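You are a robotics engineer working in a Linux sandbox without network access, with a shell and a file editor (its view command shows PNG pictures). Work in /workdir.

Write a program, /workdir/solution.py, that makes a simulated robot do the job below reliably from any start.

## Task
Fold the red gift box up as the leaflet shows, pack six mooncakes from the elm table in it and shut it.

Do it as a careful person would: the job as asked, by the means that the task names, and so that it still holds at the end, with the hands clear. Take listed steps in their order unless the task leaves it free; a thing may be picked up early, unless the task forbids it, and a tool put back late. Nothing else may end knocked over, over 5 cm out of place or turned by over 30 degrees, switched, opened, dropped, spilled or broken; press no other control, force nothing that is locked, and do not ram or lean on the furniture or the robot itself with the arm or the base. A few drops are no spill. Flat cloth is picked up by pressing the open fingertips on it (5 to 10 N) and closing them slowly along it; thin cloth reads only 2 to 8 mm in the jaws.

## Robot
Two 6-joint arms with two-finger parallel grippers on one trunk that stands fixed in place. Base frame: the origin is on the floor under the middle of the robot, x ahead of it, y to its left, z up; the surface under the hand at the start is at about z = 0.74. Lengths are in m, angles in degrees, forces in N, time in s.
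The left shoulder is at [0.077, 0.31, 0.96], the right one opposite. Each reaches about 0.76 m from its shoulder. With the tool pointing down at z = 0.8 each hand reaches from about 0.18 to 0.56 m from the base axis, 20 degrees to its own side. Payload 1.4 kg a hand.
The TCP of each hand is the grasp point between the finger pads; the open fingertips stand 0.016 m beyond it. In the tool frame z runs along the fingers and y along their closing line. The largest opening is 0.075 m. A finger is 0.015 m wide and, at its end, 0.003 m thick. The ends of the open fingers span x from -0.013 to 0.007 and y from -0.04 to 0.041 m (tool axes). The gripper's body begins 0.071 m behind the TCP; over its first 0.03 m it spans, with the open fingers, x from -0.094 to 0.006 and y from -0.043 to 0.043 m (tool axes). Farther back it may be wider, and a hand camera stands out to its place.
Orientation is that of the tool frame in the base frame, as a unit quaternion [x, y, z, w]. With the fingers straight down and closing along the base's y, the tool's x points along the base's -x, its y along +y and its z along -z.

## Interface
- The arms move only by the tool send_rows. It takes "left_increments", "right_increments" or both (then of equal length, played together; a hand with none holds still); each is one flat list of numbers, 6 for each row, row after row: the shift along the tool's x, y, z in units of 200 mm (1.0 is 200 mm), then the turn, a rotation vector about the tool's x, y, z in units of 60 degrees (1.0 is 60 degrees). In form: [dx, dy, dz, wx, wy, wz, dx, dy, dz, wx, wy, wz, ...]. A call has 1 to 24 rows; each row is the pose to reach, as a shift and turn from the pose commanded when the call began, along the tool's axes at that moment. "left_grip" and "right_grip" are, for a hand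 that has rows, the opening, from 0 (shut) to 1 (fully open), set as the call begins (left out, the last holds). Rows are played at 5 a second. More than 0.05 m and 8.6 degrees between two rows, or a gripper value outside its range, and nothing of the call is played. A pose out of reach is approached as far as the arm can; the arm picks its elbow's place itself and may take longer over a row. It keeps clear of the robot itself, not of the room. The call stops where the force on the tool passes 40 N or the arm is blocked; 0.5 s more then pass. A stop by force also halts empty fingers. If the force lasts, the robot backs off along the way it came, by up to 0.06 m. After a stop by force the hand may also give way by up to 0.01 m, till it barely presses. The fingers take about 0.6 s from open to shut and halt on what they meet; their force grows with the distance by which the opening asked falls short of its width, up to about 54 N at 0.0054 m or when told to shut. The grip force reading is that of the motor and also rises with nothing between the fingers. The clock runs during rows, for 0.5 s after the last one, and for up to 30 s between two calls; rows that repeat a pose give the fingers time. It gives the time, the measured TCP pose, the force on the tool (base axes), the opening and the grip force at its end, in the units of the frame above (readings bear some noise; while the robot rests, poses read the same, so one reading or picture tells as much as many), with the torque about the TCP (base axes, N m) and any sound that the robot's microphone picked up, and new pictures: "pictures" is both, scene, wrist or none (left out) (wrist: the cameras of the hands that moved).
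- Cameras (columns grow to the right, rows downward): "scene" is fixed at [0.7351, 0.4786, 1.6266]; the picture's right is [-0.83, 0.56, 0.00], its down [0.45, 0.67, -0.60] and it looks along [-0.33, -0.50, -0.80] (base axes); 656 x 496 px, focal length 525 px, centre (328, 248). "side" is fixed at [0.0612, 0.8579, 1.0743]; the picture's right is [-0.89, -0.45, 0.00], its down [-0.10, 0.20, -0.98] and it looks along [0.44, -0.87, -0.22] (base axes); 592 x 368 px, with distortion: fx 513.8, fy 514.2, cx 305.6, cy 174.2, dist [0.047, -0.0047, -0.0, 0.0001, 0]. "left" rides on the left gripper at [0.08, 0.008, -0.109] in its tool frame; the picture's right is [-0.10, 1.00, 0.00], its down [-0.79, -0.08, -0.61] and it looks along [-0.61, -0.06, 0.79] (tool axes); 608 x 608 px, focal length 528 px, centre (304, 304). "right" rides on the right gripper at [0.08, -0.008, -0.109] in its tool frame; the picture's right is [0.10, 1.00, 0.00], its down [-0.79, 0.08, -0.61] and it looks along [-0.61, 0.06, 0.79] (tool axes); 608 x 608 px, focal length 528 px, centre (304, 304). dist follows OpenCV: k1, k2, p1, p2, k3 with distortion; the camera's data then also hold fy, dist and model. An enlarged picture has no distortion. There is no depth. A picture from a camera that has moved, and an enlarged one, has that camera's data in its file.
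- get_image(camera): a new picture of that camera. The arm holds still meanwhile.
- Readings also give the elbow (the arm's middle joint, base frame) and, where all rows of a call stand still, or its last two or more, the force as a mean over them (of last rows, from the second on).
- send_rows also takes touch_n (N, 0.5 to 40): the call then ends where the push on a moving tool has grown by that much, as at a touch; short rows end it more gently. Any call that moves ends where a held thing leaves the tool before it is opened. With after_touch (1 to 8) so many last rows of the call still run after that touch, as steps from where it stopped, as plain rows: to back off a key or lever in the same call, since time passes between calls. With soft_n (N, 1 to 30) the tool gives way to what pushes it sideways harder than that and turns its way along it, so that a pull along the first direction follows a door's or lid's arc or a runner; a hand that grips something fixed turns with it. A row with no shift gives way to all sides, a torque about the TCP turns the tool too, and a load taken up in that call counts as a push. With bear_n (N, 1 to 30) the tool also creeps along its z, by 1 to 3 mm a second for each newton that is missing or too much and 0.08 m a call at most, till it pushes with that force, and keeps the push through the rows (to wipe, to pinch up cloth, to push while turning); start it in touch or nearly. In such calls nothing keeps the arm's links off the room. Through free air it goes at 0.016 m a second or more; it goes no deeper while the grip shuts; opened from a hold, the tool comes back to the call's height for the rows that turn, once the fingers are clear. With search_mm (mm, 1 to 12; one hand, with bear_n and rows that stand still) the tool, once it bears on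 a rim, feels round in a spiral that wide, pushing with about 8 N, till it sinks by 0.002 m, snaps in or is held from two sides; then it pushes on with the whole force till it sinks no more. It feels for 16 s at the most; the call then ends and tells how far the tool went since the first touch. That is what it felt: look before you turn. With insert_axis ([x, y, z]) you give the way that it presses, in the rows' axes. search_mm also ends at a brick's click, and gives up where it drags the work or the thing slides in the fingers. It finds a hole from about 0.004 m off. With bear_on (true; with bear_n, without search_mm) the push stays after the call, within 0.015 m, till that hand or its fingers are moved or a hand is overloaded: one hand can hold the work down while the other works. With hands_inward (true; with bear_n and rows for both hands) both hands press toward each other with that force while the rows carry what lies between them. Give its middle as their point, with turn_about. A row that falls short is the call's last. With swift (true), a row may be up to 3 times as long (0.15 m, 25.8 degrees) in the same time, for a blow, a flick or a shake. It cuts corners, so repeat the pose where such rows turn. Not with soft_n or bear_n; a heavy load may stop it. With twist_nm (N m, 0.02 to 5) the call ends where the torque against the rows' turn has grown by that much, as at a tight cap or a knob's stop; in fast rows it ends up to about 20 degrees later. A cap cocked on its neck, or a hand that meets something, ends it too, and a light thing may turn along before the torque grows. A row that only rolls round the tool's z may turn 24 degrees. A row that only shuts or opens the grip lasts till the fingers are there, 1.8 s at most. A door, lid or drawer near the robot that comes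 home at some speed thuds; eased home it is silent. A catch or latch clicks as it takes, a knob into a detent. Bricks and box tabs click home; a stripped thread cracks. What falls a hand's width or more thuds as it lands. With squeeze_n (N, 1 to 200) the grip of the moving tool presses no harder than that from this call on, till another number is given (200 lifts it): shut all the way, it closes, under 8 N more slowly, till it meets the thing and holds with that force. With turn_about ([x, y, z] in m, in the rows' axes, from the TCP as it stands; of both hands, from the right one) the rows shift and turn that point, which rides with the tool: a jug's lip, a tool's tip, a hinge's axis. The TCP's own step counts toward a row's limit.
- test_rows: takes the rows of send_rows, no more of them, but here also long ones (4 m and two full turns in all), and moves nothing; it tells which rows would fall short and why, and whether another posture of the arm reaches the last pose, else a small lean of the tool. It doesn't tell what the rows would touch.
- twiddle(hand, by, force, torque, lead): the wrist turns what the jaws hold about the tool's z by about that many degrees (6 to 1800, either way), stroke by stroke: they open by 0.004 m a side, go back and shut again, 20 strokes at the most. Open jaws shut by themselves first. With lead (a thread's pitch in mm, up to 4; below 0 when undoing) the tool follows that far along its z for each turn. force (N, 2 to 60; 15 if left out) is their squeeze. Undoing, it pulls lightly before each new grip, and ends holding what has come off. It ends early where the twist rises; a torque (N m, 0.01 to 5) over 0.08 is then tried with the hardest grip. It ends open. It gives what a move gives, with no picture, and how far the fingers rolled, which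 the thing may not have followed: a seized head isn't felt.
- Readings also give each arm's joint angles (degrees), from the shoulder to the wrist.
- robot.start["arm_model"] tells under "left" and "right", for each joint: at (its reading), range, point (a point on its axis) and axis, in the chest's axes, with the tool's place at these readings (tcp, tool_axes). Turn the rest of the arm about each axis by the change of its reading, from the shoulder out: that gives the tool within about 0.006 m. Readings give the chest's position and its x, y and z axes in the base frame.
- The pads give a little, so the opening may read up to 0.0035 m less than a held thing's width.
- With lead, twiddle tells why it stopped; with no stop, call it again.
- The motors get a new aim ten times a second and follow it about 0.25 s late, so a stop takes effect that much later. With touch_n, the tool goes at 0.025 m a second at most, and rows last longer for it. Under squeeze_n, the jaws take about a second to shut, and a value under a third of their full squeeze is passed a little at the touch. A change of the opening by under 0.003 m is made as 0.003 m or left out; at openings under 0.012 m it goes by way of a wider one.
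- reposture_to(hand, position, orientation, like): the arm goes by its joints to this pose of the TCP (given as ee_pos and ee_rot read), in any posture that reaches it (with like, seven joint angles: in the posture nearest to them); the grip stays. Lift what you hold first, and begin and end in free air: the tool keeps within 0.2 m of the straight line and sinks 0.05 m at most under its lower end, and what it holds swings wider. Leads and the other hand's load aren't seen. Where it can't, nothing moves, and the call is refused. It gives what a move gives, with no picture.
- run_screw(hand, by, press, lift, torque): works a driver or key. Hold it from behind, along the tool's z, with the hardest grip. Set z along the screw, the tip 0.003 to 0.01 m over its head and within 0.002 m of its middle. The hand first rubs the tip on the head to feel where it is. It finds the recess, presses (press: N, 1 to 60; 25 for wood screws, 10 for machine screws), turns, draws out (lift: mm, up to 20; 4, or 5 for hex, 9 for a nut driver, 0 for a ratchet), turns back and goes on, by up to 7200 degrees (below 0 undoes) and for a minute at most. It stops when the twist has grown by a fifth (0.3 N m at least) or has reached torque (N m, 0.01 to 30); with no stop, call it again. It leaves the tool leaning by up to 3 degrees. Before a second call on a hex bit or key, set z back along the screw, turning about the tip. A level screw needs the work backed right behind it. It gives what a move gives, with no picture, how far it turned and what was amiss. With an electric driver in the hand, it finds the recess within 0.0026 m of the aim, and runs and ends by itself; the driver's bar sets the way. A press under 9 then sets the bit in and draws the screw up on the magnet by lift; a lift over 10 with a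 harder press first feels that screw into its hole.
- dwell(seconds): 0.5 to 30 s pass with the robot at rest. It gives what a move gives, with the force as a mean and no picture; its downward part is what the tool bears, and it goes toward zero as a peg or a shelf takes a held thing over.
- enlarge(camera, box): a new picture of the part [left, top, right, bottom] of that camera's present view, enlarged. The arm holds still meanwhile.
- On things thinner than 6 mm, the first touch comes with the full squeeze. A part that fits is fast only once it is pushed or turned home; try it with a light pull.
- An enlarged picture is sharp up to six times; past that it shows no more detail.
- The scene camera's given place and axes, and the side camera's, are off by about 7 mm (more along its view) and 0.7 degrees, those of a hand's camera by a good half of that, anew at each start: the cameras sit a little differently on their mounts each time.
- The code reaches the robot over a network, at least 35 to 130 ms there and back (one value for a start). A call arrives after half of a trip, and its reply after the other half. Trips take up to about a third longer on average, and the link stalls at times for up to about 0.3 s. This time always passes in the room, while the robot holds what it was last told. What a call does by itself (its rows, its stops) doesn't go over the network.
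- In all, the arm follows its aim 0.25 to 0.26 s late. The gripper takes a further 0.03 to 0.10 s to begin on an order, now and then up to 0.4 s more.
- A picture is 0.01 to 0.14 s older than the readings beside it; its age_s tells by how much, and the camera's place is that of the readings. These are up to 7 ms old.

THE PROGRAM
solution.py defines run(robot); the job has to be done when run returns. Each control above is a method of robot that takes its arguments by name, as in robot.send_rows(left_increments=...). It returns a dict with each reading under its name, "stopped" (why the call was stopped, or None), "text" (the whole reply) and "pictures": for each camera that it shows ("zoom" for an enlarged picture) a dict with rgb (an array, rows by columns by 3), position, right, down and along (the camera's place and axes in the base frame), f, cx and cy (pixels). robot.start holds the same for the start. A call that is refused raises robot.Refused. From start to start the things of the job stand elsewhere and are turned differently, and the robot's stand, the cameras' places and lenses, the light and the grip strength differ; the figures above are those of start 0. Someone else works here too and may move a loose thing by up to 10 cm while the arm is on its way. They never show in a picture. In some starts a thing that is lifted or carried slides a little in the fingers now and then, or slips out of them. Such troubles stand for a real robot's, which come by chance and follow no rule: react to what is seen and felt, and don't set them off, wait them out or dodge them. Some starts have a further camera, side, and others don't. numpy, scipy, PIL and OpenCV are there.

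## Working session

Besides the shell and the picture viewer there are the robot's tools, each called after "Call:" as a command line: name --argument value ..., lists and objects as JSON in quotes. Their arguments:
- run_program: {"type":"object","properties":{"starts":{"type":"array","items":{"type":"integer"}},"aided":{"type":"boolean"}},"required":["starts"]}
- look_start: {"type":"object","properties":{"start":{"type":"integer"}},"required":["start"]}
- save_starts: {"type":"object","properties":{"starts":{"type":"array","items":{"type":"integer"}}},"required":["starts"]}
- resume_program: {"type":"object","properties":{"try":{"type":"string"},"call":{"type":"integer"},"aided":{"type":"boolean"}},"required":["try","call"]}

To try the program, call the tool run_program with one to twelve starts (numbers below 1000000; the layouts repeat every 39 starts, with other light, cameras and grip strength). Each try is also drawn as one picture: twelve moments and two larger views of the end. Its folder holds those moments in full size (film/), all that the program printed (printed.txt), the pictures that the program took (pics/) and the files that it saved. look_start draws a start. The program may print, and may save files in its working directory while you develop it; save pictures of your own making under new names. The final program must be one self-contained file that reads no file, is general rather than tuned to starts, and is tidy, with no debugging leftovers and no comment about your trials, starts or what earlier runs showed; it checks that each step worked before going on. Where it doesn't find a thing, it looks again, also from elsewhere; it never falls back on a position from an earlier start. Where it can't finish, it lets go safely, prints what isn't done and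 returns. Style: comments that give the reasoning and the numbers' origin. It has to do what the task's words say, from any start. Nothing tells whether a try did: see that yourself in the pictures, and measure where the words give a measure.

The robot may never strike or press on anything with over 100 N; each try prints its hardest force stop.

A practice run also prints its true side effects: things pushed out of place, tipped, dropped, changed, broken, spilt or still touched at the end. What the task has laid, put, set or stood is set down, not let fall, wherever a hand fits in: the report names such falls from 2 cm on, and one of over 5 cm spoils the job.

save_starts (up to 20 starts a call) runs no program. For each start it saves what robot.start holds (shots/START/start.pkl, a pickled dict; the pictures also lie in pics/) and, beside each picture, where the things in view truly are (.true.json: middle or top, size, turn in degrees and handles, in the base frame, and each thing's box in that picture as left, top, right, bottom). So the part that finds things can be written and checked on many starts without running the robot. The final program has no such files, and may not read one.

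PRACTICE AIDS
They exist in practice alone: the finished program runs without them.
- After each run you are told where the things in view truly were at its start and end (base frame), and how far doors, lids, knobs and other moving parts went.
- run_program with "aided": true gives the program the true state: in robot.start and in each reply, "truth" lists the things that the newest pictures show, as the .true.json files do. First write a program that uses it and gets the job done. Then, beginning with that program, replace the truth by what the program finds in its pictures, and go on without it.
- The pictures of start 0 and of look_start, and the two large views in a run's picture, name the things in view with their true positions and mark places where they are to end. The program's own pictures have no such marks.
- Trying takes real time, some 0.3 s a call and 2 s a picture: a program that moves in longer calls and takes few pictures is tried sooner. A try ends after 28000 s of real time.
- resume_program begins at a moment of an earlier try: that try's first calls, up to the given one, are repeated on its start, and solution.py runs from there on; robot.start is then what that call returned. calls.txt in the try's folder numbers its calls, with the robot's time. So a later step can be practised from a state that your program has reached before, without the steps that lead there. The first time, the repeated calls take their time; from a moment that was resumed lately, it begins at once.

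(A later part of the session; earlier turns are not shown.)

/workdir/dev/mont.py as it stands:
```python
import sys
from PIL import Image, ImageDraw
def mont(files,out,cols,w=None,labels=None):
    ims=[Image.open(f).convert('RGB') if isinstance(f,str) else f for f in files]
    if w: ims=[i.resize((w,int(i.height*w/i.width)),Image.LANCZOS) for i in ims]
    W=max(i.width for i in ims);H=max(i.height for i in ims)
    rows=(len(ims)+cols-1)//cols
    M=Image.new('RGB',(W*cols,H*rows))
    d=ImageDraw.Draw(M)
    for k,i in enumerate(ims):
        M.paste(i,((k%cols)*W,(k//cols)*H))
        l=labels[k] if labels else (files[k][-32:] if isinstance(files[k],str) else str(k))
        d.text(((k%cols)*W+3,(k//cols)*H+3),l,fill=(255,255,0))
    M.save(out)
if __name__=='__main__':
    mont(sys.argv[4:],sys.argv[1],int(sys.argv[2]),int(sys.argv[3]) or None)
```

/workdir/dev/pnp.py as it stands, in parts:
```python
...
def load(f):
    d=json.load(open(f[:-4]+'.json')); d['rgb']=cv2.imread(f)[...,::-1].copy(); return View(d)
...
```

```bash
cd /workdir; sed -n 1,430p src/6*
```

```text
# ------------------------------------------------------------------------------------------------
# Taking hold of card. A crease is stiff up to some 25 degrees and soft beyond. Let go, it springs
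# back to about 0.58 of the angle at which it was held, if that lasted 8 s or more; so a panel that
# is to stand square by itself is held near 147 degrees.

FLAT = np.eye(4)
SETTING = 9
OVER = 147
PANEL_LENGTH = {"side": 41.1 * MM, "inner": 40.1 * MM, "flap": 32.5 * MM}
SLANTS, FLIPS = (0, -20, 20, -35, 35, -50, 50), (1, -1)
AZIMUTHS = range(0, 360, 30)
FRONT, LID = ("front", "rim", "inner"), ("back", "lid", "flap")


def corner_rise(slant):
    """A slanted finger stands on a corner of its end, so its middle is higher."""
    return 4 * MM * abs(np.sin(np.radians(slant)))


class Bite:
    """A way for the jaws to take a panel: where along its crease, how slanted, and which way round."""

    def __init__(self, name, along, slant, flip):
        self.name, self.along, self.slant, self.flip = name, along, slant, flip
        self.axis = PANELS[name][2]
        self.out = cross(Z, self.axis)
        self.touch = (name, PANELS[name][0])

    def axes(self, slant):
        """The fingers on the flat panel's faces, pointing at its crease."""
        z = turn(Z, slant) @ -self.out
        return np.column_stack([cross(self.flip * Z, z), self.flip * Z, z])

    def held(self, folds, out, floor=FLAT, width=0.004, force=NONE):
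        """The panel between the jaws, their tips so far out from the crease."""
        T = floor @ motion_of(self.name, folds) @ pose(self.axes(self.slant), on_panel(self.name, self.along, out))
        return Key(T, width, force, folds=folds, touch=self.touch, floor=floor)

    def edge(self, folds, floor):
        length_of_panel = PANEL_LENGTH[self.name if self.name in PANEL_LENGTH else self.name[0]]
        return apply(floor @ motion_of(self.name, folds), on_panel(self.name, self.along, length_of_panel, -CARD / 2))

    def lift(self, shape, lean, push, loads):
        """Keys that take a panel off the table; shape gives the carton's folds and floor along the way.

        The outer finger lands beside the free edge and lifts it by friction. The edge hangs on a
        corner of the finger's end, so once there is room below, the hand slants and skews to walk
        that corner under it. Then the card slides in between the fingers.
        """
        clear, keys = 0.024 * 0.2 / self.edge(*shape(0.2))[2], []
        for share, width, depth, slant, skew in (
                (0, 0.07, 0, 0, -6), (0.8 * clear, 0.06, 0, 0, -6), (clear, 0.06, 0, self.slant, -6),
                (clear + 0.06, 0.045, 0, self.slant, 5), (0.6, 0.03, 0, self.slant, 2),
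                (1, 0.019, 0, self.slant, 0), (1, 0.019, 0.024, self.slant, 0)):
            folds, floor = shape(share)
            edge = self.edge(folds, floor)
            rise = unit(self.edge(*shape(share + 0.01)) - edge)
            force = push * cross(self.axis, rise) + np.interp(share, [0, 0.4, 1], [0, *loads]) * rise
            R = turn(self.axis, 83 - (lean - 7) * share ** 2) @ turn(self.out, skew * np.sign(self.slant))
            tip = edge + R @ (width / 2 * Z - (depth - corner_rise(slant)) * self.out)
            keys.append(Key(pose(R @ self.axes(slant), tip), width, force, -self.flip * width / 2 * Y, folds, self.touch, floor))
        beside = keys[0].but(0.012 * self.out, force=-6 * Z)
        return [beside.slack(0.05 * Z), beside, keys[0].but(force=keys[0].force - 4 * Z)] + keys[1:]

    def straddle(self, width, inside, press=8):
        """Both fingertips level with the floor, the inner one bearing on it so far inside the crease."""
        return self.held({self.name: 90}, 0).but(
            self.out * (width / 2 - inside) + (CARD / 2 + 1.25 * corner_rise(self.slant)) * Z,
            width=width, force=-press * Z, at=self.flip * width / 2 * Y, folds={})


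LIFT_KEYS = 9


def take_edge(cell, side, keys):
    """Play a lift and shut the jaws on the card."""
    cell.land(side, keys[1])
    cell.do(side, keys[2], pace=(0.008, 6, 3))
    for key in keys[3:LIFT_KEYS]:
        cell.do(side, key, pace=(0.012, 4, 5), grip=key.width)
    cell.pinch(side, key.but(force=key.force / 2))


def take_side(cell, side, bite):
    """One finger pins the floor by the crease, and the other, in closing, wipes the side upright."""
    cell.land(side, bite.straddle(0.066, 0.012))
    stages = [bite.straddle(0.04, 0.008), bite.straddle(0.02, 0.006),
              bite.straddle(0.02, 0.002, 10), bite.straddle(0.008, 0.003)]
    for key in stages if cell.belief.folds[bite.name] < 60 else stages[1:2]:
        cell.do(side, key, grip=key.width, hold=2)
    upright = bite.held({bite.name: 90}, 0.016)
    cell.do(side, upright)
    cell.pinch(side, upright)


def beak(wall, outer, across, force, slant, flip, folds=(), along=0.0):
    """The jaws at the front or back wall, seen from the side, in mm.

    outer is the outer fingertip, out from the box's middle and up; across leads from it to the
    other fingertip, inward and up; the force is inward and up too.
    """
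    s = 1 if wall == "back" else -1
    outer, across = MM * np.array([0, s * outer[0], outer[1]]), MM * np.array([0, -s * across[0], across[1]])
    R = turn(X, angle_about(-s * Y, across, X) + 90 * s) @ Bite(wall, 0, slant, flip).axes(slant)
    T = pose(R, outer + across / 2 + corner_rise(slant) * Z + along * X)
    return Key(T, length(across), (0, -s * force[0], force[1]), folds=folds, touch=FRONT + LID)


def outside(name, out, folds, off=0):
    """The y and z of a point so far out on a panel's outer face and so far off it, all in mm."""
    return apply(motion_of(name, folds), on_panel(name, 0, out * MM, -CARD / 2 - off * MM))[1:] / MM


def pressing(point, tilt, azimuth, roll, width, force, **rest):
    """The fingertips bearing on a level face."""
    R = aim(heading(azimuth, tilt), -heading(azimuth + roll))
    return Key(pose(R, np.asarray(point) + corner_rise(tilt) * Z), width, -force * Z, **rest)


# ------------------------------------------------------------------------------------------------
# The helping hand. The blank weighs next to nothing, so all but the sides need it held down.

class Hold(Task):
    """Both open fingertips bear on card that still lies flat."""

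    def __init__(self, cell, places, force):
        super().__init__(cell)
        self.grid, self.force = [places, (0, 15, 30), AZIMUTHS, (0, 180)], force

    def keys(self, y, *lean):
        key = pressing([0, y, CARD], *lean, 0.06, self.force, touch=("floor",) + FRONT + LID)
        return [key.slack(0.07 * Z), key]

    def cost(self, y, tilt, azimuth, roll):
        return tilt / 300 + (tilt == 0 and roll > 0)

    def take_hold(self, way):
        self.cell.land(way.side, self.keys(*way.how)[1])

    def release(self, way):
        above, key = self.keys(*way.how)
        self.cell.do(way.side, key.slack(), above)

    def leave(self, way):
        self.release(way)
        self.cell.travel({way.side: self.cell.lookouts(way.side)[0]})


class Pin(Hold):
    """The shut fingers bear on the far side, near enough to its crease to keep it flat while the floor tips."""

    def __init__(self, cell):
        super().__init__(cell, (0.045, 0.02, -0.02, -0.045), 18)
        self.grid[1:] = (5, 20, 35), AZIMUTHS, (0, -90, 90)

    def keys(self, y, *lean):
        key = pressing([-0.105, y, CARD], *lean, 0, self.force, touch=("floor", ("side", FAR)),
                       folds={("side", FAR): RaiseSides.TIPPED}, floor=tipped(RaiseSides.TIPPED))
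        return [key.slack(0.05 * Z, folds={}, floor=FLAT), key]

    def cost(self, y, tilt, azimuth, roll):
        return tilt / 300


class Clamp(Hold):
    """The jaws hold the finished front wall, which is stiff, from above."""

    THICKNESS = 9.4 * MM

    def __init__(self, cell):
        Task.__init__(self, cell)
        self.grid = [SLANTS, FLIPS, (0, -0.04, 0.04)]

    def keys(self, slant, flip, along):
        key = beak("front", (83, 26), (24, 0), (0, 0), slant, flip, along=along)
        return [key.but(0.05 * Z), key]

    def cost(self, slant, flip, along):
        return abs(slant) / 300 + 2 * abs(along)

    def take_hold(self, way):
        key = self.keys(*way.how)[1]
        self.cell.do(way.side, key, hold=1)
        self.cell.pinch(way.side, key, self.THICKNESS)

    def release(self, way):
        self.cell.let_go(way.side, self.keys(*way.how)[1], 0.024)


# ------------------------------------------------------------------------------------------------
# The leaflet's steps. Each one says what it expects of the creases; the next look finds the truth.

def tipped(angle):
    """The floor's motion when it tips about the far side's crease."""
    return spin(HINGES["side", FAR], -angle)


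class RaiseSides(Task):
    """Lift the near edge with the far side pinned: that creases both sides, so that fingers get behind them."""

    TIPPED = 52
    grid = [((30, 30), (38, 22)), (OVER, 115, 95), (0, -0.03, 0.03), (-30, 30), FLIPS]
    shared = slice(LIFT_KEYS + 1)

    def __init__(self, cell):
        super().__init__(cell)
        self.helper = Pin(cell)

    def keys(self, lift, over, *how):
        near, far, (tilt, lean) = ("side", NEAR), ("side", FAR), lift
        bite, down = Bite(near, *how), -4 * Z
        return (bite.lift(lambda u: ({near: 5 * u, far: tilt * u}, tipped(tilt * u)), lean, 4, (0.9, 1.5))
                + [bite.held({near: a, far: self.TIPPED}, 0.022, tipped(b)) for a, b in ((20, self.TIPPED), (50, 20), (80, 6))]
                + [bite.held({near: a}, 0.022, force=down) for a in np.linspace(95, over, 3)]
                + [bite.held({near: 0.6 * over}, 0.022), bite.held({near: 0.6 * over}, 0.022, width=0.03).but(back=0.05)])

    def cost(self, lift, over, *how):
        return (OVER - over) / 150

    def do(self, way, aid):
        cell, side, keys = self.cell, way.side, self.approach(way, aid)
        take_edge(cell, side, keys)
        keys = keys[LIFT_KEYS:]
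        cell.do(side, keys[0])
        cell.wait(5)
        self.helper.leave(aid)
        cell.belief.expect({("side", NEAR): 0.58 * way.how[1], ("side", FAR): 0.5 * self.TIPPED})
        cell.do(side, *keys[1:3])
        cell.do(side, *keys[3:6], pace=SLOW)
        cell.wait(SETTING if way.how[1] == OVER else 2)
        cell.do(side, keys[6])
        cell.let_go(side, keys[6], 0.03)


class FoldSide(Task):
    """Pinch a side from above and lay it over onto the floor; pressed down, the table takes the reaction."""

    grid = [(OVER, OVER - 7), (0, -0.045, 0.045), SLANTS, FLIPS]

    def __init__(self, cell, name):
        self.cell, self.name = cell, name

    def keys(self, over, *how):
        bite = Bite(self.name, *how)
        return ([bite.straddle(0.066, 0.012).slack(0.06 * Z), bite.straddle(0.066, 0.012)]
                + [bite.held({self.name: a}, 0.017, force=-4 * Z) for a in np.linspace(105, over, 3)]
                + [bite.held({self.name: 88}, 0.019), bite.held({self.name: 88}, 0.019, width=0.03).but(back=0.05)])

    def cost(self, over, along, slant, flip):
        return (OVER - over) / 25 + abs(slant) / 400 + abs(along)

    def do(self, way, aid):
        cell, side, keys = self.cell, way.side, self.approach(way, aid)
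        take_side(cell, side, Bite(self.name, *way.how[1:]))
        cell.belief.expect({self.name: 0.58 * way.how[0]})
        cell.do(side, *keys[2:5])
        cell.wait(SETTING)
        cell.do(side, keys[5])
        cell.let_go(side, keys[5], 0.03)


class FoldTab(Task):
    """An ear or a wing: the jaws come round it, shut, turn it over, bring it back to square and open."""

    def do(self, way, aid):
        cell, side, keys = self.cell, way.side, self.approach(way, aid)
        cell.do(side, keys[1], hold=1)
        cell.pinch(side, keys[2])
        cell.belief.expect({self.name: 0.58 * self.over})
        cell.do(side, *keys[3:6], pace=(0.012, 7.5, 12))
        cell.check_grip(side)
        cell.wait(SETTING)
        cell.do(side, keys[6], pace=(0.02, 7.5, 12))
        cell.let_go(side, keys[6], 0.022)
        self.helper.release(aid)


class FoldEar(FoldTab):
    """The wrist may start part of the way round, with the jaws opened wider, to spare its roll."""

    grid = [(0, 12, 24, 36), FLIPS, (0, 18, 34)]

    def __init__(self, cell, name):
        self.cell, self.name = cell, name
        # The front wall pushes its ears home as it rises; the back wall would jam on its own.
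        self.over = OVER if name[0] == "back ear" else 135
        folds = self.folds
        places = (-0.1, -0.135) * (abs(folds["front"]) < 8) + (0.16, 0.19, 0.22) * (abs(folds["back"] + folds["lid"]) < 8)
        self.helper = Clamp(cell) if front_is_rolled(folds) else Hold(cell, places or (0,), 16)

    def keys(self, lean, flip, ahead):
        wall, rest, out = PANELS[self.name][0], self.folds[self.name], 0.024
        bite = Bite(self.name, 0, -self.name[1] * PANELS[self.name][2][0] * (90 - lean), flip)

        def at(angle, width=0.004):
            return bite.held({wall: self.folds[wall], self.name: angle}, out, width=width)

        first, skew = rest + ahead, np.tan(np.radians(ahead))
        start = at(first, 0.028 + 0.03 * skew)
        start = start.but(-flip * start.T[:3, 1] * (out + 0.004) * skew, folds={})
        return ([start.but(back=0.05), start] + [at(a) for a in np.linspace(first, self.over, 4)]
                + [at(86), at(86, 0.022).but(back=0.05)])

    def cost(self, lean, flip, ahead):
        return ahead / 200 + lean / 400


class CreaseRim(Task):
    """Crease the rim before the wall goes up: it is the stiffer of the two creases and would stay flat."""

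    sides = ("left",)
    grid = [(12, 20), (0, -0.018, 0.018), (-30, 30), FLIPS]
    shared = slice(LIFT_KEYS + 1)
    # The front, rim and inner creases and the push downward. With the front wall steep, the push
    # bends the rim; then the wall is laid down again over it.
    STAGES = ((70, 10, 9, 8), (78, 20, 18, 16), (78, 32, 20, 20), (66, 44, 18, 18), (45, 62, 16, 12),
              (15, 95, 15, 6), (28, 56, 4, 0))

    def __init__(self, cell):
        super().__init__(cell)
        self.helper = Hold(cell, (0.02, 0.04), 22)

    def keys(self, lean, *how):
        def shape(u):
            return {"front": 58 * u, "rim": 9 * min(u / 0.45, 1), "inner": 7 * min(u / 0.45, 1)}, FLAT

        bite = Bite("inner", *how)
        keys = [bite.held(dict(zip(FRONT, stage)), 0.024, force=-stage[3] * Z) for stage in self.STAGES]
        return bite.lift(shape, lean, 4.5, (4, 2.5)) + keys + [keys[-1].but(back=0.05, width=0.03)]

    def do(self, way, aid):
        cell, side, keys = self.cell, way.side, self.approach(way, aid)
        take_edge(cell, side, keys)
        keys = keys[LIFT_KEYS:]
        cell.do(side, keys[0], pace=SLOW)
        self.helper.leave(aid)
        cell.belief.expect({"front": 23, "rim": 60, "inner": 3})
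        for key in keys[1:6]:
            cell.do(side, key, pace=CREEP, hold=1)
        cell.wait(SETTING)
        cell.do(side, keys[6])
        cell.let_go(side, keys[6], 0.03)


class LockFront(Task):
    """Clamped lightly at the top, the inner wall's tabs stand over their slots; a push drags them in."""

    sides = ("left",)

    def __init__(self, cell, along=0.0):
        super().__init__(cell)
        self.grid = [SLANTS[:5], FLIPS, (along,)]

    def keys(self, slant, flip, along):
        key = beak("front", (84, 26), (26, 0), (0, 0), slant, flip, dict(zip(FRONT, (90, 80, 98))), along)
        return [key.but(0.05 * Z), key, key.but(force=-24 * Z)]

    def cost(self, slant, flip, along):
        return abs(slant) / 200

    def push(self, side, key):
        cell = self.cell
        cell.do(side, key, hold=1)
        cell.do(side, key, grip=0, squeeze_n=10, hold=9)
        for force in (6, 12, 18, 24):
            if cell.clicks < 2:
                cell.do(side, key.but(force=-force * Z), pace=(0.004, 3, 3), hold=3)
        cell.do(side, Key(cell.tip(side)), grip=0.014, squeeze_n=FULL_SQUEEZE, hold=4)
        cell.let_go(side, key)

    def do(self, way, aid):
        self.push(way.side, self.approach(way, aid)[1])


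class RollFront(Task):
    """The outer finger pushes the front wall upright; the other rides on the inner wall and rolls it down."""

    sides = ("left",)
    grid = [SLANTS[:5], FLIPS]
    shared = slice(9)
    # The outer fingertip, the way to the other, the push, and the creases as they then are.
    STAGES = (((162, 65), (27, 36), (0, 0), ()), ((162, 11), (27, 36), (0, 0), ()), ((140, 11), (27, 36), (0, 0), ()),
              ((120, 17), (27, 36), (1, 0), (36, 68, 4)), ((97, 21), (27, 36), (2, 0), (50, 70, 4)),
              ((85, 24), (27, 36), (5, 0), (70, 65, 4)), ((76, 26), (27, 36), (6, 0), (90, 60, 3)),
              ((76, 26), (36, 27), (3, -2), (90, 75, 4)), ((76, 25), (38, 17), (2, -6), (90, 92, 8)),
              ((76, 23), (37, 10), (1, -12), (90, 95, 25)), ((76, 19), (34, 5), (1, -12), (90, 95, 40)),
              ((76, 15), (26, 1), (0, -8), (90, 92, 62)), ((76, 12), (18, 0), (0, -6), (90, 80, 88)))

    def __init__(self, cell):
        super().__init__(cell)
        self.helper = Hold(cell, (0.03, 0.05), 22)

    def keys(self, slant, flip):
        return [beak("front", *stage[:3], slant, flip, zip(FRONT, stage[3])) for stage in self.STAGES]

    def cost(self, slant, flip):
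        return abs(slant) / 200

    def do(self, way, aid):
        cell, side, keys = self.cell, way.side, self.approach(way, aid)
        cell.do(side, *keys[1:3])
        cell.do(side, *keys[3:7], pace=CREEP, hold=2)
        for key in keys[7:]:
            cell.do(side, key, pace=CREEP)
            cell.do(side, key, grip=key.width, hold=2)
            if key is keys[8]:
                self.helper.leave(aid)
        cell.belief.expect({"front": 90, "rim": 80, "inner": 98,
                            **{(name, s): 89 for name in ("side", "front ear") for s in (NEAR, FAR)}})
        lock = LockFront(cell)
        lock.push(side, lock.keys(*way.how, 0.0)[1])


class LiftLid(Task):
    """Take the flap's edge off the table and pull it up, which creases the lid and the back wall."""

    sides = ("right",)
    grid = [(14, 22), (0, -0.04, 0.04), (-30, 30), FLIPS]

    def __init__(self, cell):
        super().__init__(cell)
        self.helper = Hold(cell, (0.02, 0.035), 26)

    def keys(self, lean, *how):
        def shape(u):
            soft = np.interp(u, [0, 0.6, 1], [0, 1, 0.45])
            return {"back": 50 * u - 12 * soft, "lid": 11 * soft, "flap": 1.5 * soft}, FLAT
```

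```bash
cd /workdir; sed -n 431,870p src/6*
```

```text
        bite = Bite("flap", *how)
        eased = bite.held({"back": 30, "lid": 26}, 0.017)
        return bite.lift(shape, lean, 4, (1.5, 0.5)) + [bite.held({"back": 60, "lid": 25}, 0.017, force=12 * Z),
                                                        eased, eased.but(back=0.05, width=0.03)]

    def do(self, way, aid):
        cell, side, keys = self.cell, way.side, self.approach(way, aid)
        take_edge(cell, side, keys)
        cell.belief.expect({"back": 31, "lid": 22})
        cell.do(side, keys[-3])
        cell.wait(5)
        cell.do(side, keys[-2])
        cell.let_go(side, keys[-2], 0.03)
        self.helper.release(aid)


class FoldWing(FoldTab):
    """The lid follows the hand easily, so it may be raised or lowered to suit the wrist."""

    sides = ("right",)
    grid = [(25, 45, 55, 65, 80), FLIPS, (0, 25, 50), (0, -10, 10)]
    over = OVER

    def __init__(self, cell, name):
        self.cell, self.name, self.helper = cell, name, Clamp(cell)

    def keys(self, slant, flip, ahead, raised):
        sign, rest = PANELS[self.name][2][1], self.folds
        bite = Bite(self.name, sign * 0.036, -sign * slant, flip)

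        def at(angle, raised=0, width=0.004):
            return bite.held({"back": rest["back"] + raised, "lid": rest["lid"], self.name: angle}, 0.018, width=width)

        now, first = at(rest[self.name]).T, min(rest[self.name] + ahead, 100)
        start = at(first, width=0.03 + 0.0003 * ahead)
        start = start.but(now[:3, 3] - start.T[:3, 3], folds={})
        return [start.but(-0.05 * now[:3, 2]), start, at(first), at((first + 115) / 2, raised / 2), at(115, raised),
                at(self.over, raised), at(86), at(86, width=0.022).but(back=0.05)]

    def cost(self, slant, flip, ahead, raised):
        return ahead / 300 + abs(raised) / 200


class FoldFlap(FoldTab):
    """The flap is left short of square: its spring against the front wall is what keeps the lid shut."""

    sides = ("right",)
    grid = [(30, 20, 10), (0, -0.04, 0.04), SLANTS, FLIPS]
    name, over = "flap", 120

    def __init__(self, cell):
        self.cell, self.helper = cell, Clamp(cell)

    def keys(self, low, *how):
        bite, rest = Bite("flap", *how), self.folds
        start = bite.held(rest, 0.016, width=0.034)

        def at(raised, angle, **rest):
            return bite.held({"back": raised / 2, "lid": raised / 2, "flap": angle}, 0.017, **rest)

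        return [start.but(back=0.05), start, start.but(width=0.004),
                at((low + rest["back"] + rest["lid"]) / 2, max(60, rest["flap"])), at(low, 95),
                at(low, self.over, force=2 * Y - 2 * Z), at(45, 68), at(45, 68, width=0.022).but(back=0.05)]

    def cost(self, low, along, slant, flip):
        return (30 - low) / 200 + abs(slant) / 400


def shut_by(gap, flap=70):
    """The creases with the lid so many degrees short of level."""
    return {"back": 88, "lid": 92 - gap, "flap": flap}


class PushLid(Task):
    """The shut fingers sweep the back wall upright from behind, push the lid over, and brace the wall."""

    grid = [SLANTS[:5], FLIPS]
    shared = slice(12, 17)

    def keys(self, *how):
        def finger(point, tilt, force, folds):
            return beak("back", point, 2 * heading(90 - tilt)[1::-1], force, *how, folds)

        def on(back, lid, out, tilt, force=(0, 0), off=1):
            folds = {"back": back, "lid": lid}
            return finger(outside("lid", out, folds, off), tilt, force, folds)

        back, lid = self.folds["back"], self.folds["lid"]
        return [on(back, lid, 175, 55, off=25), on(back, lid, 112, 55, off=22),
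                on(max(back, 30), max(lid, 40), 108, 55), on(max(back, 45), max(lid, 55), 85, 52, (1, 0)),
                on(58, max(lid, 52), 40, 50, (3, 0)), finger((87, 31), 48, (6, 0), {"back": 72, "lid": 35}),
                finger((76, 28), 45, (7, 0), {"back": 90, "lid": 30}),
                on(88, -8, 60, 50, off=25), on(88, 2, 110, 50, off=8),
                on(88, 30, 80, 45, (4, -3), 0), on(88, 48, 78, 42, (2.5, -2.5), 0), on(88, 59, 74, 40, (1.5, -2.5), 0),
                on(88, 66, 60, 42, off=30)] + [
            finger(point, 45, (force, 0), shut_by(20))
            for point, force in (((110, 85), 0), ((105, 27), 0), ((77, 27), 1), ((77, 27), 8), ((100, 32), 0), ((120, 90), 0))]

    def cost(self, slant, flip):
        return abs(slant) / 200


class ShutLid(Task):
    """The left hand lays one finger's face on the flap and the other on the lid, and turns both down.

    So pushed the flap stands just past square, and its edge passes inside the front wall. Before
    that, this hand sits astride the front wall so that the right one can't push the box away.
    """

    sides = ("left",)
    grid = [SLANTS[:5], FLIPS]
    shared = slice(5, 10)

    def __init__(self, cell):
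        super().__init__(cell)
        self.helper = PushLid(cell)

    def keys(self, slant, flip):
        def key(gap, force, short=0, up=0):
            folds = shut_by(gap, 101)
            tip = outside("flap", 13.5, folds)
            normal = outside("flap", 13.5, folds, 1) - tip
            tip = tip + short * (outside("lid", 1, folds) - outside("lid", 0, folds)) + (0, up)
            key = beak("front", tip * [-1, 1], -70 * normal, force, slant, flip, folds if short == 0 else shut_by(gap))
            return key.but(at=-0.035 * np.sign(key.T[1, 1]) * Y)

        seat, ready = beak("front", (77, 28), (15, 12), (0, -10), slant, flip), key(18, (0, 0), 34, 70)
        return [seat.slack([0, -0.012, 0.045]), seat, seat.slack([0, -0.06, 0.018]), ready.but(-0.05 * Y), ready,
                key(18, (0, -3), 34), key(19, (2, -3), 12), key(21, (8, -5)), key(15, (8, -6)), key(8, (8, -7)),
                key(8, (0, -4), 6), key(8, (0, 0), 14, 6), key(8, (0, 0), 30, 50)]

    def cost(self, slant, flip):
        return abs(slant) / 300

    def do(self, way, aid):
        cell, left, right = self.cell, self.keys(*way.how), self.helper.keys(*aid.how)
        cell.travel({"left": left[0], "right": right[0].but(width=0)})
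        cell.glance("left")
        cell.do("left", left[1].slack(-0.004 * Y), left[1], pace=SLOW)
        cell.glance("right")
        right = self.helper.keys(*aid.how)
        cell.do("right", right[1])
        for part in (right[2:7], right[7:12]):
            cell.both({"right": part, "left": [left[1].but(force=left[1].force - key.force * Y) for key in part]},
                      (0.012, 6, 6))
            cell.wait(4)
        cell.belief.expect({"back": 90, "lid": 58})
        cell.do("left", left[1].slack(), *left[2:4])
        cell.do("left", left[4], grip=left[4].width)
        cell.hands["left"].anchor()
        cell.do("left", left[5], pace=SLOW)
        cell.do("right", *right[12:15])
        cell.hands["right"].anchor()
        cell.do("right", right[15])
        for key, brace in zip(left[6:11], (15, 16, 16, 16, 15)):
            cell.both({"left": [key], "right": [right[brace]]}, (0.008, 6, 6), hold=1)
        cell.belief.expect({"back": 86, "lid": 88, "flap": 89})
        cell.both({"left": left[11:], "right": right[17:]}, STEADY)


class PressLid(Task):
    """Press the lid home near its front edge."""

    grid = [(0, 15, 30), AZIMUTHS]

    def keys(self, tilt, azimuth):
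        key = pressing([0, -0.042, 0.045], tilt, azimuth, 0, 0, 10, touch=LID)
        return [key.slack(0.06 * Z), key.slack(0.004 * Z), key]

    def cost(self, tilt, azimuth):
        return tilt / 200

    def do(self, way, aid):
        cell, keys = self.cell, self.approach(way, aid)
        cell.do(way.side, *keys[1:], pace=(0.008, 6, 4))
        cell.belief.expect({"back": 86, "lid": 95, "flap": 85})
        cell.wait(4)
        cell.do(way.side, *keys[1::-1])


def front_is_rolled(folds):
    return folds["front"] > 75 and folds["rim"] + folds["inner"] > 150


# ------------------------------------------------------------------------------------------------
# Moving the box to where the wrists can reach round it. The box frame stays put during a move.

def moved(key, motion, share, **changes):
    part = blend(on_table(0, 0, 0), shift(TABLE * Z) @ motion, share)
    part = shift(-TABLE * Z) @ part
    return key.but(T=part @ key.T, floor=part, **changes)


class Drag(Task):
    """The flat blank slides under the fingertips of both hands; they slip a little, so it may take several goes."""

    sides = ("left",)
    PRESS = 7

    def __init__(self, cell, goal, places=(-0.095, -0.05)):
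        super().__init__(cell)
        self.goal, self.motion = goal, inverse(cell.belief.box) @ goal
        self.grid = [places, (0, 0.05), (5, 20, 35), range(90, 271, 45), (0, 180)]
        self.helper = Drag(cell, goal, (0.2, 0.16)) if places[0] < 0 else None

    def keys(self, y, x, *lean):
        key = pressing([x, y, CARD], *lean, 0.03, self.PRESS, touch=("floor",) + FRONT + LID)
        way = apply(self.motion, key.T[:3, 3]) - key.T[:3, 3]
        pull = key.force + 0.4 * self.PRESS * way / max(length(way), 0.02)  # the table's friction
        end = moved(key, self.motion, 1)
        return [key.slack(0.05 * Z), key] + [moved(key, self.motion, u, force=pull) for u in (0.2, 0.6, 1)] + [end.slack(0.05 * Z)]

    def cost(self, y, x, tilt, azimuth, roll):
        return tilt / 200

    def do(self, way, aid):
        cell, keys = self.cell, {way.side: self.keys(*way.how), aid.side: self.helper.keys(*aid.how)}
        cell.travel({side: keys[side][0] for side in keys})
        cell.glance(way.side)
        cell.both({side: [k[1].slack(0.005 * Z), k[1].slack(-0.004 * Z), k[1]] for side, k in keys.items()})
        cell.both({side: k[2:5] for side, k in keys.items()}, (0.015, 6, 6), hold=1)
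        cell.both({side: [k[4].slack(), k[5]] for side, k in keys.items()}, STEADY)
        cell.belief.box = blend(cell.belief.box, self.goal, 0.7)
        cell.belief.loosen(0.03, 0)


class Carry(Task):
    """Once a wall stands, one hand slides the box by it."""

    def __init__(self, cell, goal):
        super().__init__(cell)
        self.goal, self.motion = goal, inverse(cell.belief.box) @ goal
        walls = [("side", s) for s in (NEAR, FAR) if self.folds["side", s] > 15]
        self.grid = [["front"] if front_is_rolled(self.folds) else walls, (0, -0.04, 0.04), SLANTS, FLIPS]

    def keys(self, wall, along, slant, flip):
        if wall == "front":
            above, down = Clamp(self.cell).keys(slant, flip, along)
            key = down
        else:
            bite = Bite(wall, along, slant, flip)
            down, key = bite.straddle(0.066, 0.012), bite.held({wall: 90}, 0.016)
            above = down.slack(0.06 * Z)
        end = moved(key, self.motion, 1)
        return ([above, down] + [moved(key.but(0.002 * Z), self.motion, u) for u in (0, 0.33, 0.67, 1)]
                + [end, end.but(back=0.05, width=0.026)])

    def cost(self, wall, along, slant, flip):
        return abs(slant) / 300 + 2 * abs(along) + 0.3 * (self.folds[wall] < 45)

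    def do(self, way, aid):
        cell, side, keys, (wall, *how) = self.cell, way.side, self.approach(way, aid), way.how
        if wall == "front":
            cell.do(side, keys[1], hold=1)
            cell.pinch(side, keys[1], Clamp.THICKNESS)
        else:
            take_side(cell, side, Bite(wall, *how))
            cell.belief.expect({wall: max(self.folds[wall], 48)})
        cell.do(side, *keys[2:7], pace=(0.012, 4, 8), hold=2)
        cell.let_go(side, keys[6])
        cell.belief.box = self.goal
        cell.belief.loosen(0.01, 0)


# Both wrists reach round the box best when it stands so, its lid toward the right shoulder.
BEST_PLACE = np.array([0.42, 0.06, 156])
PLACES = grid(np.arange(0.36, 0.52, 0.03), np.arange(-0.06, 0.13, 0.03), range(140, 213, 8))


def clear_way(cell, goal):
    """Whether the box keeps on the table and off the cakes and the leaflet as it slides to a pose."""
    room, box = cell.room, cell.belief.box
    outline = apply(fold(np.degrees(cell.belief["folds"]))[RIM_PANEL[::3]], RIM_AT[::3])
    points = spread(blend(box, goal, np.linspace(0, 1, 9)), outline)
    gaps = np.min([from_cakes(points, np.reshape(room.loose, (-1, 3))).min(1),
                   cdist(points[:, ::3].reshape(-1, 3), room.leaflet).reshape(9, -1).min(1) - 0.01,
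                   points[..., 1].min(1) - room.end - 0.01,
                   points[:, RIM_PANEL[::3] == 0, 0].min(1) - room.edge + 0.01], 0)
    return gaps[-1] > min(0.012, gaps[0] + 0.002) and gaps.min() > min(0.008, gaps[0] - 0.002)


def better_place(cell, tasks, to_beat):
    """A move of the box after which all these tasks score better, as a task with its plan; else None."""
    box, best = cell.belief.box, None
    here = np.array([*box[:2, 3], yaw_of(box) % 360])
    costs = length((PLACES - BEST_PLACE) / [0.4, 0.6, 200]) + length((PLACES - here) / [2, 2, 800])
    mover = Drag if max(cell.belief.folds["side", s] for s in (NEAR, FAR)) < 15 else Carry
    tests = 0
    for k in np.argsort(costs):
        if 0.8 - costs[k] <= to_beat or tests >= 60:
            break
        goal = on_table(*PLACES[k])
        if length((PLACES[k] - here) / [0.02, 0.02, 6]) < 1 or not clear_way(cell, goal):
            continue
        tests += 1
        score = min([0.8] + [task.plan(goal, 12)[0] for task in tasks]) - costs[k]
        for share in (1, 0.55) if score > to_beat else ():
            move = mover(cell, blend(box, goal, share))
            plan = move.plan(box, 20)
            if plan[0] > 0.2:
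                score -= (1 - share) / 3
                if score > to_beat:
                    best, to_beat = (move, plan), score
                break
            tests += 3
    return best


# ------------------------------------------------------------------------------------------------
# Packing. The spots leave 10 mm between cakes, and room along the walls for the wings and the flap.

SPOTS = [np.array([x, y, CARD + CAKE_HEIGHT]) for x, y in MM * grid((-58, 0, 58), (37, -20))]
TILTS = (8, 18, 30, 40, 47, 53)
CAKE_SQUEEZE = 4  # cakes keep a dent from 7 N on


def round_cake(top, tilt, azimuth, width):
    """The jaws round a cake's upper part. With the same tilt at both ends, it is set down level."""
    R = aim(heading(azimuth, tilt), -heading(azimuth))
    return Key(pose(R, top - 0.017 * Z + 0.007 * heading(azimuth) * np.sin(np.radians(tilt))), width, touch=("floor",))


class Pick(Task):
    def __init__(self, cell, cake):
        self.cell, self.cake, self.name = cell, cake, ("pick", *np.round(cake[:2], 1))
        self.grid = [TILTS, range(60, 301, 15)]

    def keys(self, tilt, azimuth):
        key = round_cake(apply(inverse(self.cell.belief.box), self.cake), tilt, azimuth, 0.068)
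        return [key.but(0.03 * Z, back=0.06), key.but(0.03 * Z), key]

    def obstacles(self, box):
        cakes = super().obstacles(box)
        return cakes[length(cakes - self.cake) > 0.02]


class Put(Task):
    def __init__(self, cell, spots):
        self.cell, self.name, self.spots = cell, ("put", len(cell.room.packed)), spots
        self.grid = [TILTS, range(60, 301, 15), range(len(spots))]

    def keys(self, tilt, azimuth, spot):
        key = round_cake(self.spots[spot], tilt, azimuth, 0.054)
        return [key.but(0.055 * Z), key.but(0.025 * Z), key]


def by_tilt(task, side):
    """A hand's best way for each tilt."""
    return {way.how[0]: way for way in task.ways(task.cell.belief.box, side, 120)[::-1]}


class Pack(Task):
    """Bring one cake to the next free spot, or, where no wrist can do that in one go, nearer first."""

    def __init__(self, cell):
        self.cell, self.name = cell, f"cake {len(cell.room.packed) + 1}"

    def match(self, spots):
        self.put = Put(self.cell, spots)
        best = -9, None, None
        for side in SIDES:
            puts = by_tilt(self.put, side)
            for pick in self.picks:
                for tilt, way in pick.by_tilt[side].items():
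                    if tilt in puts:
                        # Cakes that lie far off need a flat hand, for which there is room only early on.
                        score = min(way.score, puts[tilt].score, 0.6) - abs(tilt - 18) / 400 + 0.1 * pick.cake[0]
                        best = max(best, (score, (pick, way), puts[tilt]), key=lambda plan: plan[0])
        return best

    def plan(self, box, count=None):
        room = self.cell.room
        self.picks = [Pick(self.cell, cake) for cake in room.loose]
        for pick in self.picks:
            pick.by_tilt = {side: by_tilt(pick, side) for side in SIDES}
        spot = next((spot for spot in SPOTS if all(length(spot - cake) > 0.035 for cake in room.packed)), SPOTS[-1])
        return self.match([spot])

    def blame(self, way, aid):
        if way:
            way[0].blame(way[1], None)
            self.put.blame(aid, None)

    def carriage(self, side, start, end):
        """Keys from over one place to over another, no higher than a cake must be to pass what is below it."""
        cell, box, best = self.cell, self.cell.belief.box, (-np.inf, None)
        outline = apply(fold(np.degrees(cell.belief["folds"]))[RIM_PANEL], RIM_AT)
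        cakes = apply(inverse(box), cell.room.all_cakes(box))
        a, b, swing = start.T[:3, 3], end.T[:3, 3], yaw_of(end.T @ inverse(start.T))
        for via in ((a + b) / 2, (0.17, a[1], 0), (0.17, a[1] / 2, 0), (-0.17, a[1], 0), (-0.17, a[1] / 2, 0)):
            corners = np.array([a, via, (via[0], b[1] + (via[1] - b[1]) / 2, 0), b])[:, :2]
            run = np.r_[0, np.cumsum(length(np.diff(corners, axis=0)))]
            shares = np.linspace(0, 1, int(run[-1] / 0.02) + 2)
            places = np.column_stack([np.interp(shares * run[-1], run, corners[:, k]) for k in (0, 1)])
            below = np.maximum(np.where(cdist(places, outline[:, :2]) < 0.04, outline[:, 2], 0).max(1),
                               np.where(cdist(places, cakes[:, :2]) < 0.062, cakes[:, 2], 0).max(1, initial=0))
            heights = ndimage.maximum_filter1d(below, 3) + 0.011 + a[2]
            keys = [start.but(T=pose(turn(Z, swing * u) @ start.T[:3, :3], [*place, z]), width=0.048, touch=())
                    for u, place, z in zip(shares, places, heights)]
            batch = Batch(keys, self.folds)
            q = cell.joints(side, batch, box)[0]
            score = cell.hands[side].spare(q).min()
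            if score > -0.2:
                clear = cell.clearance(side, batch, np.arange(len(keys)), box, q, q, cell.room.all_cakes(box))[0]
                score = min(score, clear[1:-1].min(), 0.5) - 8 * heights.max() - run[-1]
                best = max(best, (score, keys), key=lambda option: option[0])
        if best[1] is None:
            raise Trouble("there is no way to the box for this cake")
        return best[1]

    def do(self, way, aid):
        cell, room, (pick, way), side = self.cell, self.cell.room, way, aid.side
        cell.travel({side: pick.keys(*way.how)[0]})
        view = cell.belief.admit(cell.picture(side))
        near = [cake for cake in room.notice(cell.belief, view) if length(cake - pick.cake) < 0.03]
        if not near:
            room.loose = [cake for cake in room.loose if cake is not pick.cake]
            raise Trouble("a cake isn't where it was")
        pick.cake = near[0]
        room.loose = [cake for cake in room.loose if cake is not pick.cake]
        picks, puts = pick.keys(*way.how), self.put.keys(*aid.how)
        keys = self.carriage(side, picks[2], puts[2])
        cell.do(side, *picks[1:], pace=(0.014, 6, 8), hold=1)
        cell.pinch(side, picks[2], 2 * CAKE_RADIUS, CAKE_SQUEEZE)
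        try:
            cell.do(side, *keys, pace=(0.03, 7, 12), hold=1, holding=True)
            cell.hands[side].anchor()
            cell.check_grip(side, 2 * CAKE_RADIUS)
        except Trouble:
            if cell.hands[side].width > 0.03:
                cell.do(side, *keys[int(np.argmin([length((key.T - cell.tip(side))[:3, 3]) for key in keys]))::-1], picks[2])
            raise
        cell.do(side, puts[2], pace=SLOW, hold=1)
        cell.do(side, puts[2], grip=puts[2].width, squeeze_n=FULL_SQUEEZE, hold=2)
        room.packed.append(self.put.spots[aid.how[2]])
        cell.do(side, *puts[1::-1])
```

```bash
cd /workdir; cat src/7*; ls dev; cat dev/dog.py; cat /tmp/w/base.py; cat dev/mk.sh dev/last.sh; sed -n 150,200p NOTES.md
```

```text
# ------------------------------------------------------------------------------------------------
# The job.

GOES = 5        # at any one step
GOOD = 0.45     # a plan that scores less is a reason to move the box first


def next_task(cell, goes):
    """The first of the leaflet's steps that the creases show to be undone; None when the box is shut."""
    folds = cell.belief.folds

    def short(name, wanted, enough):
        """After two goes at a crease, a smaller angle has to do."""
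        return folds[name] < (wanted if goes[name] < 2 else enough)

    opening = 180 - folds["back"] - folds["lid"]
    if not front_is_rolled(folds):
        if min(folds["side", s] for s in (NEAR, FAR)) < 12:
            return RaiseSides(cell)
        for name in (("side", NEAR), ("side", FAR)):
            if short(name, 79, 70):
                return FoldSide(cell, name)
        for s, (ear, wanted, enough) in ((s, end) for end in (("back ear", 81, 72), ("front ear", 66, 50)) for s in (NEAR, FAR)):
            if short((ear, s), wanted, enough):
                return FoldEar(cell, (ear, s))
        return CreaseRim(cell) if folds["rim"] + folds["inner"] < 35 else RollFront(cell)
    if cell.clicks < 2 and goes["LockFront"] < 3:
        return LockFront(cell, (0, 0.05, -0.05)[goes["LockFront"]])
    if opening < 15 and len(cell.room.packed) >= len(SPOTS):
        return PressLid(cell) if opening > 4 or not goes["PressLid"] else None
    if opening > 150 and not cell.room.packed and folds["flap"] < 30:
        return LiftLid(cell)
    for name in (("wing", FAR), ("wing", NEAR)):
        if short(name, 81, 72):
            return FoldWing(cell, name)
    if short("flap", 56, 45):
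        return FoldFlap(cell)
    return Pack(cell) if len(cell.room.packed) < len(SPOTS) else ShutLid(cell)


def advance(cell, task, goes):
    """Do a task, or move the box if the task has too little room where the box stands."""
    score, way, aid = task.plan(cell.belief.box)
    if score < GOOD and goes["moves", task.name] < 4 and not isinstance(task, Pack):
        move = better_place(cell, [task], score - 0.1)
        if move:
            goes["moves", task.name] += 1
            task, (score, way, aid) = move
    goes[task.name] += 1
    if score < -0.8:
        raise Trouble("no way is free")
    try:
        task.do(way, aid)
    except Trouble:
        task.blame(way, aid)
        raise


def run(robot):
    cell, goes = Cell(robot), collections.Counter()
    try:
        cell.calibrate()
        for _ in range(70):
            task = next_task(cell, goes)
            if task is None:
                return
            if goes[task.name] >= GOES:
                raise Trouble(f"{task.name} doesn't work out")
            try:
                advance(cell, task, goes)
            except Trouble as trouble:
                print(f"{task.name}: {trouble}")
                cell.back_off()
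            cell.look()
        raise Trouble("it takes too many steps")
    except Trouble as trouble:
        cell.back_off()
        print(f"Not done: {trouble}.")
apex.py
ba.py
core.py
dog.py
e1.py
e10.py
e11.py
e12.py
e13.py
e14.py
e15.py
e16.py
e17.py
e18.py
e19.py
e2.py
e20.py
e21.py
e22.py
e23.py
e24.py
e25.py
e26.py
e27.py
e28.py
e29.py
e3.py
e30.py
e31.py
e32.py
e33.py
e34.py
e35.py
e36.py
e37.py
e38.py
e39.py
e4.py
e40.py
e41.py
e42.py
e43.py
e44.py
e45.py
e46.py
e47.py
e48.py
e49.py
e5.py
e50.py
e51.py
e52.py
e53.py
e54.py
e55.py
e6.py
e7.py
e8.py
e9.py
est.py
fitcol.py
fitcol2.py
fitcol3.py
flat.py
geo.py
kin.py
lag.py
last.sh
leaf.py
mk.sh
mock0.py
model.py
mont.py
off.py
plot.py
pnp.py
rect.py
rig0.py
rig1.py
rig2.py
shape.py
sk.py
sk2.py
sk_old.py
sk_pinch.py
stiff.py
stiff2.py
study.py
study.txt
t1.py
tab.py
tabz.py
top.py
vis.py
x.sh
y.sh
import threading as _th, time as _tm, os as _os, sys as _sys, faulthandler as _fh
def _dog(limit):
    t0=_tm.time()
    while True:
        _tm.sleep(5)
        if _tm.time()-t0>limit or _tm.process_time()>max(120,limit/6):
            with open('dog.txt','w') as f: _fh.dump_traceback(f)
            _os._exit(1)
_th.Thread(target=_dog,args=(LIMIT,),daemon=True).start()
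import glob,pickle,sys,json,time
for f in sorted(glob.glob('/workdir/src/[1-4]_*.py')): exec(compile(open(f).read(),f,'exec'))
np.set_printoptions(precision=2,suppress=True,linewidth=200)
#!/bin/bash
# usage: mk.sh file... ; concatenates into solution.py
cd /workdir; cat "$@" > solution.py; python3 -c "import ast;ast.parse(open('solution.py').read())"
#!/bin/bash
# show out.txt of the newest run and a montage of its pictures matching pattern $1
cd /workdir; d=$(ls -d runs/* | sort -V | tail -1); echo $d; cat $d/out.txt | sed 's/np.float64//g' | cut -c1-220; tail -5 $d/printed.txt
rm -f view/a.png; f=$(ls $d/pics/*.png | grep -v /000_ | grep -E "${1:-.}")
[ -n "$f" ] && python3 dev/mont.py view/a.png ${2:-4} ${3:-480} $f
```

```bash
cd /workdir; cat dev/rig2.py | head -80; grep -n "def truth_box" -A14 dev/rig0.py; python3 -c "
import json
d=json.load(open('shots/3/pics/000_scene.true.json'))
print(json.dumps(d)[:2500])"; ls shots/3 shots/3/pics
```

```text
class Short(Exception):
    pass


class Key:
    """A pose of the fingertips in the box frame, and what holds there."""

    def __init__(self, T, width=0.0, force=(0, 0, 0), at=(0, 0, 0), folds=None, touch=(), floor=np.eye(4)):
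        self.T, self.width, self.folds, self.touch, self.floor = T, width, folds or {}, touch, floor
        self.force, self.at = np.array(force, float), np.array(at, float)

    def but(self, shift=(0, 0, 0), back=0.0, **changes):
        other = copy.copy(self)
        other.T = pose(None, shift) @ self.T @ pose(None, -back * Z)
        other.__dict__.update(changes)
        return other


def heading(azimuth, tilt=90):
    a, t = np.radians([azimuth, tilt])
    return np.array([np.cos(a) * np.sin(t), np.sin(a) * np.sin(t), -np.cos(t)])


def on_panel(name, along, out, up=0.0):
    """A point of the flat blank by its place along a crease, out from it and over the card's middle."""
    _, point, axis, _ = PANELS[name]
    return point + along * axis + out * np.cross(Z, axis) + up * Z


def grasp(name, along, out, slant, flip):
    """The fingers on a flat panel's faces, pointing at its crease and slanted along it."""
    axis = PANELS[name][2]
    z = turn(Z, slant) @ np.cross(axis, Z)
    return pose(np.column_stack([np.cross(flip * Z, z), flip * Z, z]), on_panel(name, along, out))


class Cell(Rig):
    def view(self,cam,r=None):
        r=r or self.last; v=View(r['pictures'][cam]); v.hand=None
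        if cam in SIDES:
            h=self.h[cam]; v.hand=h; v.q=h.chain.joints(h.read); v.mount=inverse(h.read)@v.T; v.width=h.width
        return v

    def take(self,r):
        Rig.take(self,r)
        if not hasattr(self,'now'): self.now={}
        self.now.update(true_folds(r))

    def truly(self, side, T, sign=1):
        """From the tool pose that is read to the true one, or back."""
        h = self.h[side]
        q = h.chain.joints(T)
        return None if q is None else h.chain.forward(q + sign * self.b.joint_errors(h, q))

    def at(self, side):
        return inverse(self.B) @ self.truly(side, self.h[side].read) @ TIP

    def angles_for(self, side, key, exact=True):
        """True and commanded joint angles for a key: the soft joints give its force by their lag."""
        h = self.h[side]
        W = self.B @ key.T
        q = h.chain.joints(W @ inverse(TIP))
        if q is None:
            return None, None
        command = q - self.b.joint_errors(h, q) if exact else q
        if np.any(key.force):
            p, a = h.chain.lines(q)
            torques = np.cross(a, apply(W, key.at) - p) @ self.B[:3, :3] @ key.force
            command = command + np.degrees(torques / STIFFNESS)
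        return q, command

    def balls(self, side, q, width):
        chain = self.h[side].chain
        return np.vstack([hand_balls(chain.forward(q) @ TIP, width), arm_balls(chain, q)])

    def body(self, side):
        h = self.h[side]
        return np.vstack([coarse(self.balls(side, h.chain.joints(T), h.width)) for T in (h.read, h.cmd)])
80:def truth_box(r):
81-    for t in r['truth']:
82-        if t['name']=='red gift box': return pose(turn(Z,t['yaw']),[t['centre'][0],t['centre'][1],0.74])
83-def angles(r):
84-    return {t['name'][13:]:t['now'] for t in r.get('truth',[]) if 'now' in t}
{"time_s": 0.0, "things": [{"name": "red gift box", "centre": [0.36, -0.035, 0.741], "size": [0.193, 0.148, 0.003], "yaw": -168.0, "tilt": 0, "foot_top_z": [0.74, 0.743], "box": [227, 240, 353, 339]}, {"name": "mooncake", "centre": [0.397, -0.413, 0.753], "size": [0.048, 0.048, 0.026], "yaw": 9.0, "tilt": 0, "foot_top_z": [0.74, 0.766], "box": [198, 166, 219, 186]}, {"name": "red gift box inside", "top": [0.361, -0.036, 0.743], "size": [0.166, 0.111], "yaw": -168.0}, {"name": "mooncake", "centre": [0.271, -0.362, 0.753], "size": [0.048, 0.048, 0.026], "yaw": -62.0, "tilt": 0, "foot_top_z": [0.74, 0.766], "box": [256, 162, 277, 182]}, {"name": "mooncake", "centre": [0.478, -0.385, 0.753], "size": [0.048, 0.048, 0.026], "yaw": 19.0, "tilt": 0, "foot_top_z": [0.74, 0.766], "box": [167, 184, 190, 204]}, {"name": "mooncake", "centre": [0.269, 0.192, 0.753], "size": [0.048, 0.048, 0.026], "yaw": -98.0, "tilt": 0, "foot_top_z": [0.74, 0.766], "box": [380, 342, 409, 372]}, {"name": "mooncake", "centre": [0.347, 0.198, 0.753], "size": [0.048, 0.048, 0.026], "yaw": -50.0, "tilt": 0, "foot_top_z": [0.74, 0.766], "box": [341, 364, 371, 395]}, {"name": "mooncake", "centre": [0.532, 0.181, 0.753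], "size": [0.048, 0.048, 0.026], "yaw": -4.0, "tilt": 0, "foot_top_z": [0.74, 0.766], "box": [231, 405, 263, 439]}, {"name": "red gift box right lid wing", "centre": [0.294, -0.24, 0.741], "handles": [[0.286, -0.25, 0.741]], "moves": "turns", "axis": [-0.21, 0.98, 0.0], "pivot": [0.308, -0.234, 0.741], "now": 0.0, "shut_open": [90.0, 0.0], "box": [258, 195, 295, 229]}, {"name": "red gift box lid", "centre": [0.398, -0.215, 0.741], "moves": "turns", "axis": [-0.98, -0.21, 0.0], "pivot": [0.384, -0.147, 0.741], "now": 0.0, "shut_open": [90.0, 0.0], "box": [184, 197, 292, 274]}, {"name": "red gift box right back ear", "centre": [0.265, -0.151, 0.741], "handles": [[0.273, -0.167, 0.741]], "moves": "turns", "axis": [-0.98, -0.21, 0.0], "pivot": [0.26, -0.128, 0.741], "now": 0.0, "shut_open": [90.0, 0.0], "box": [295, 222, 321, 241]}, {"name": "red gift box lid flap", "centre": [0.416, -0.298, 0.741], "handles": [[0.418, -0.307, 0.741]], "moves": "turns", "axis": [-0.98, -0.21, 0.0], "pivot": [0.413, -0.282, 0.741], "now": 0.0, "shut_open": [90.0, 0.0], "box": [184, 193, 254, 233]}, {"name": "red gift box right front ear", "centre": [0.226, 0.036, 0.741], "handles": [[0.226, 0.055, 0.741]], "moves": "turns", "axis": [0.98, 0.21, 0.0], "pivot": [0.231, 0.01, 0.741], "now": 0.0, "shut_o
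shots/3:
pics
start.pkl

shots/3/pics:
000_left.json
000_left.png
000_left.true.json
000_right.json
000_right.png
000_right.true.json
000_scene.json
000_scene.png
000_scene.true.json
000_side.json
000_side.png
000_side.true.json
```

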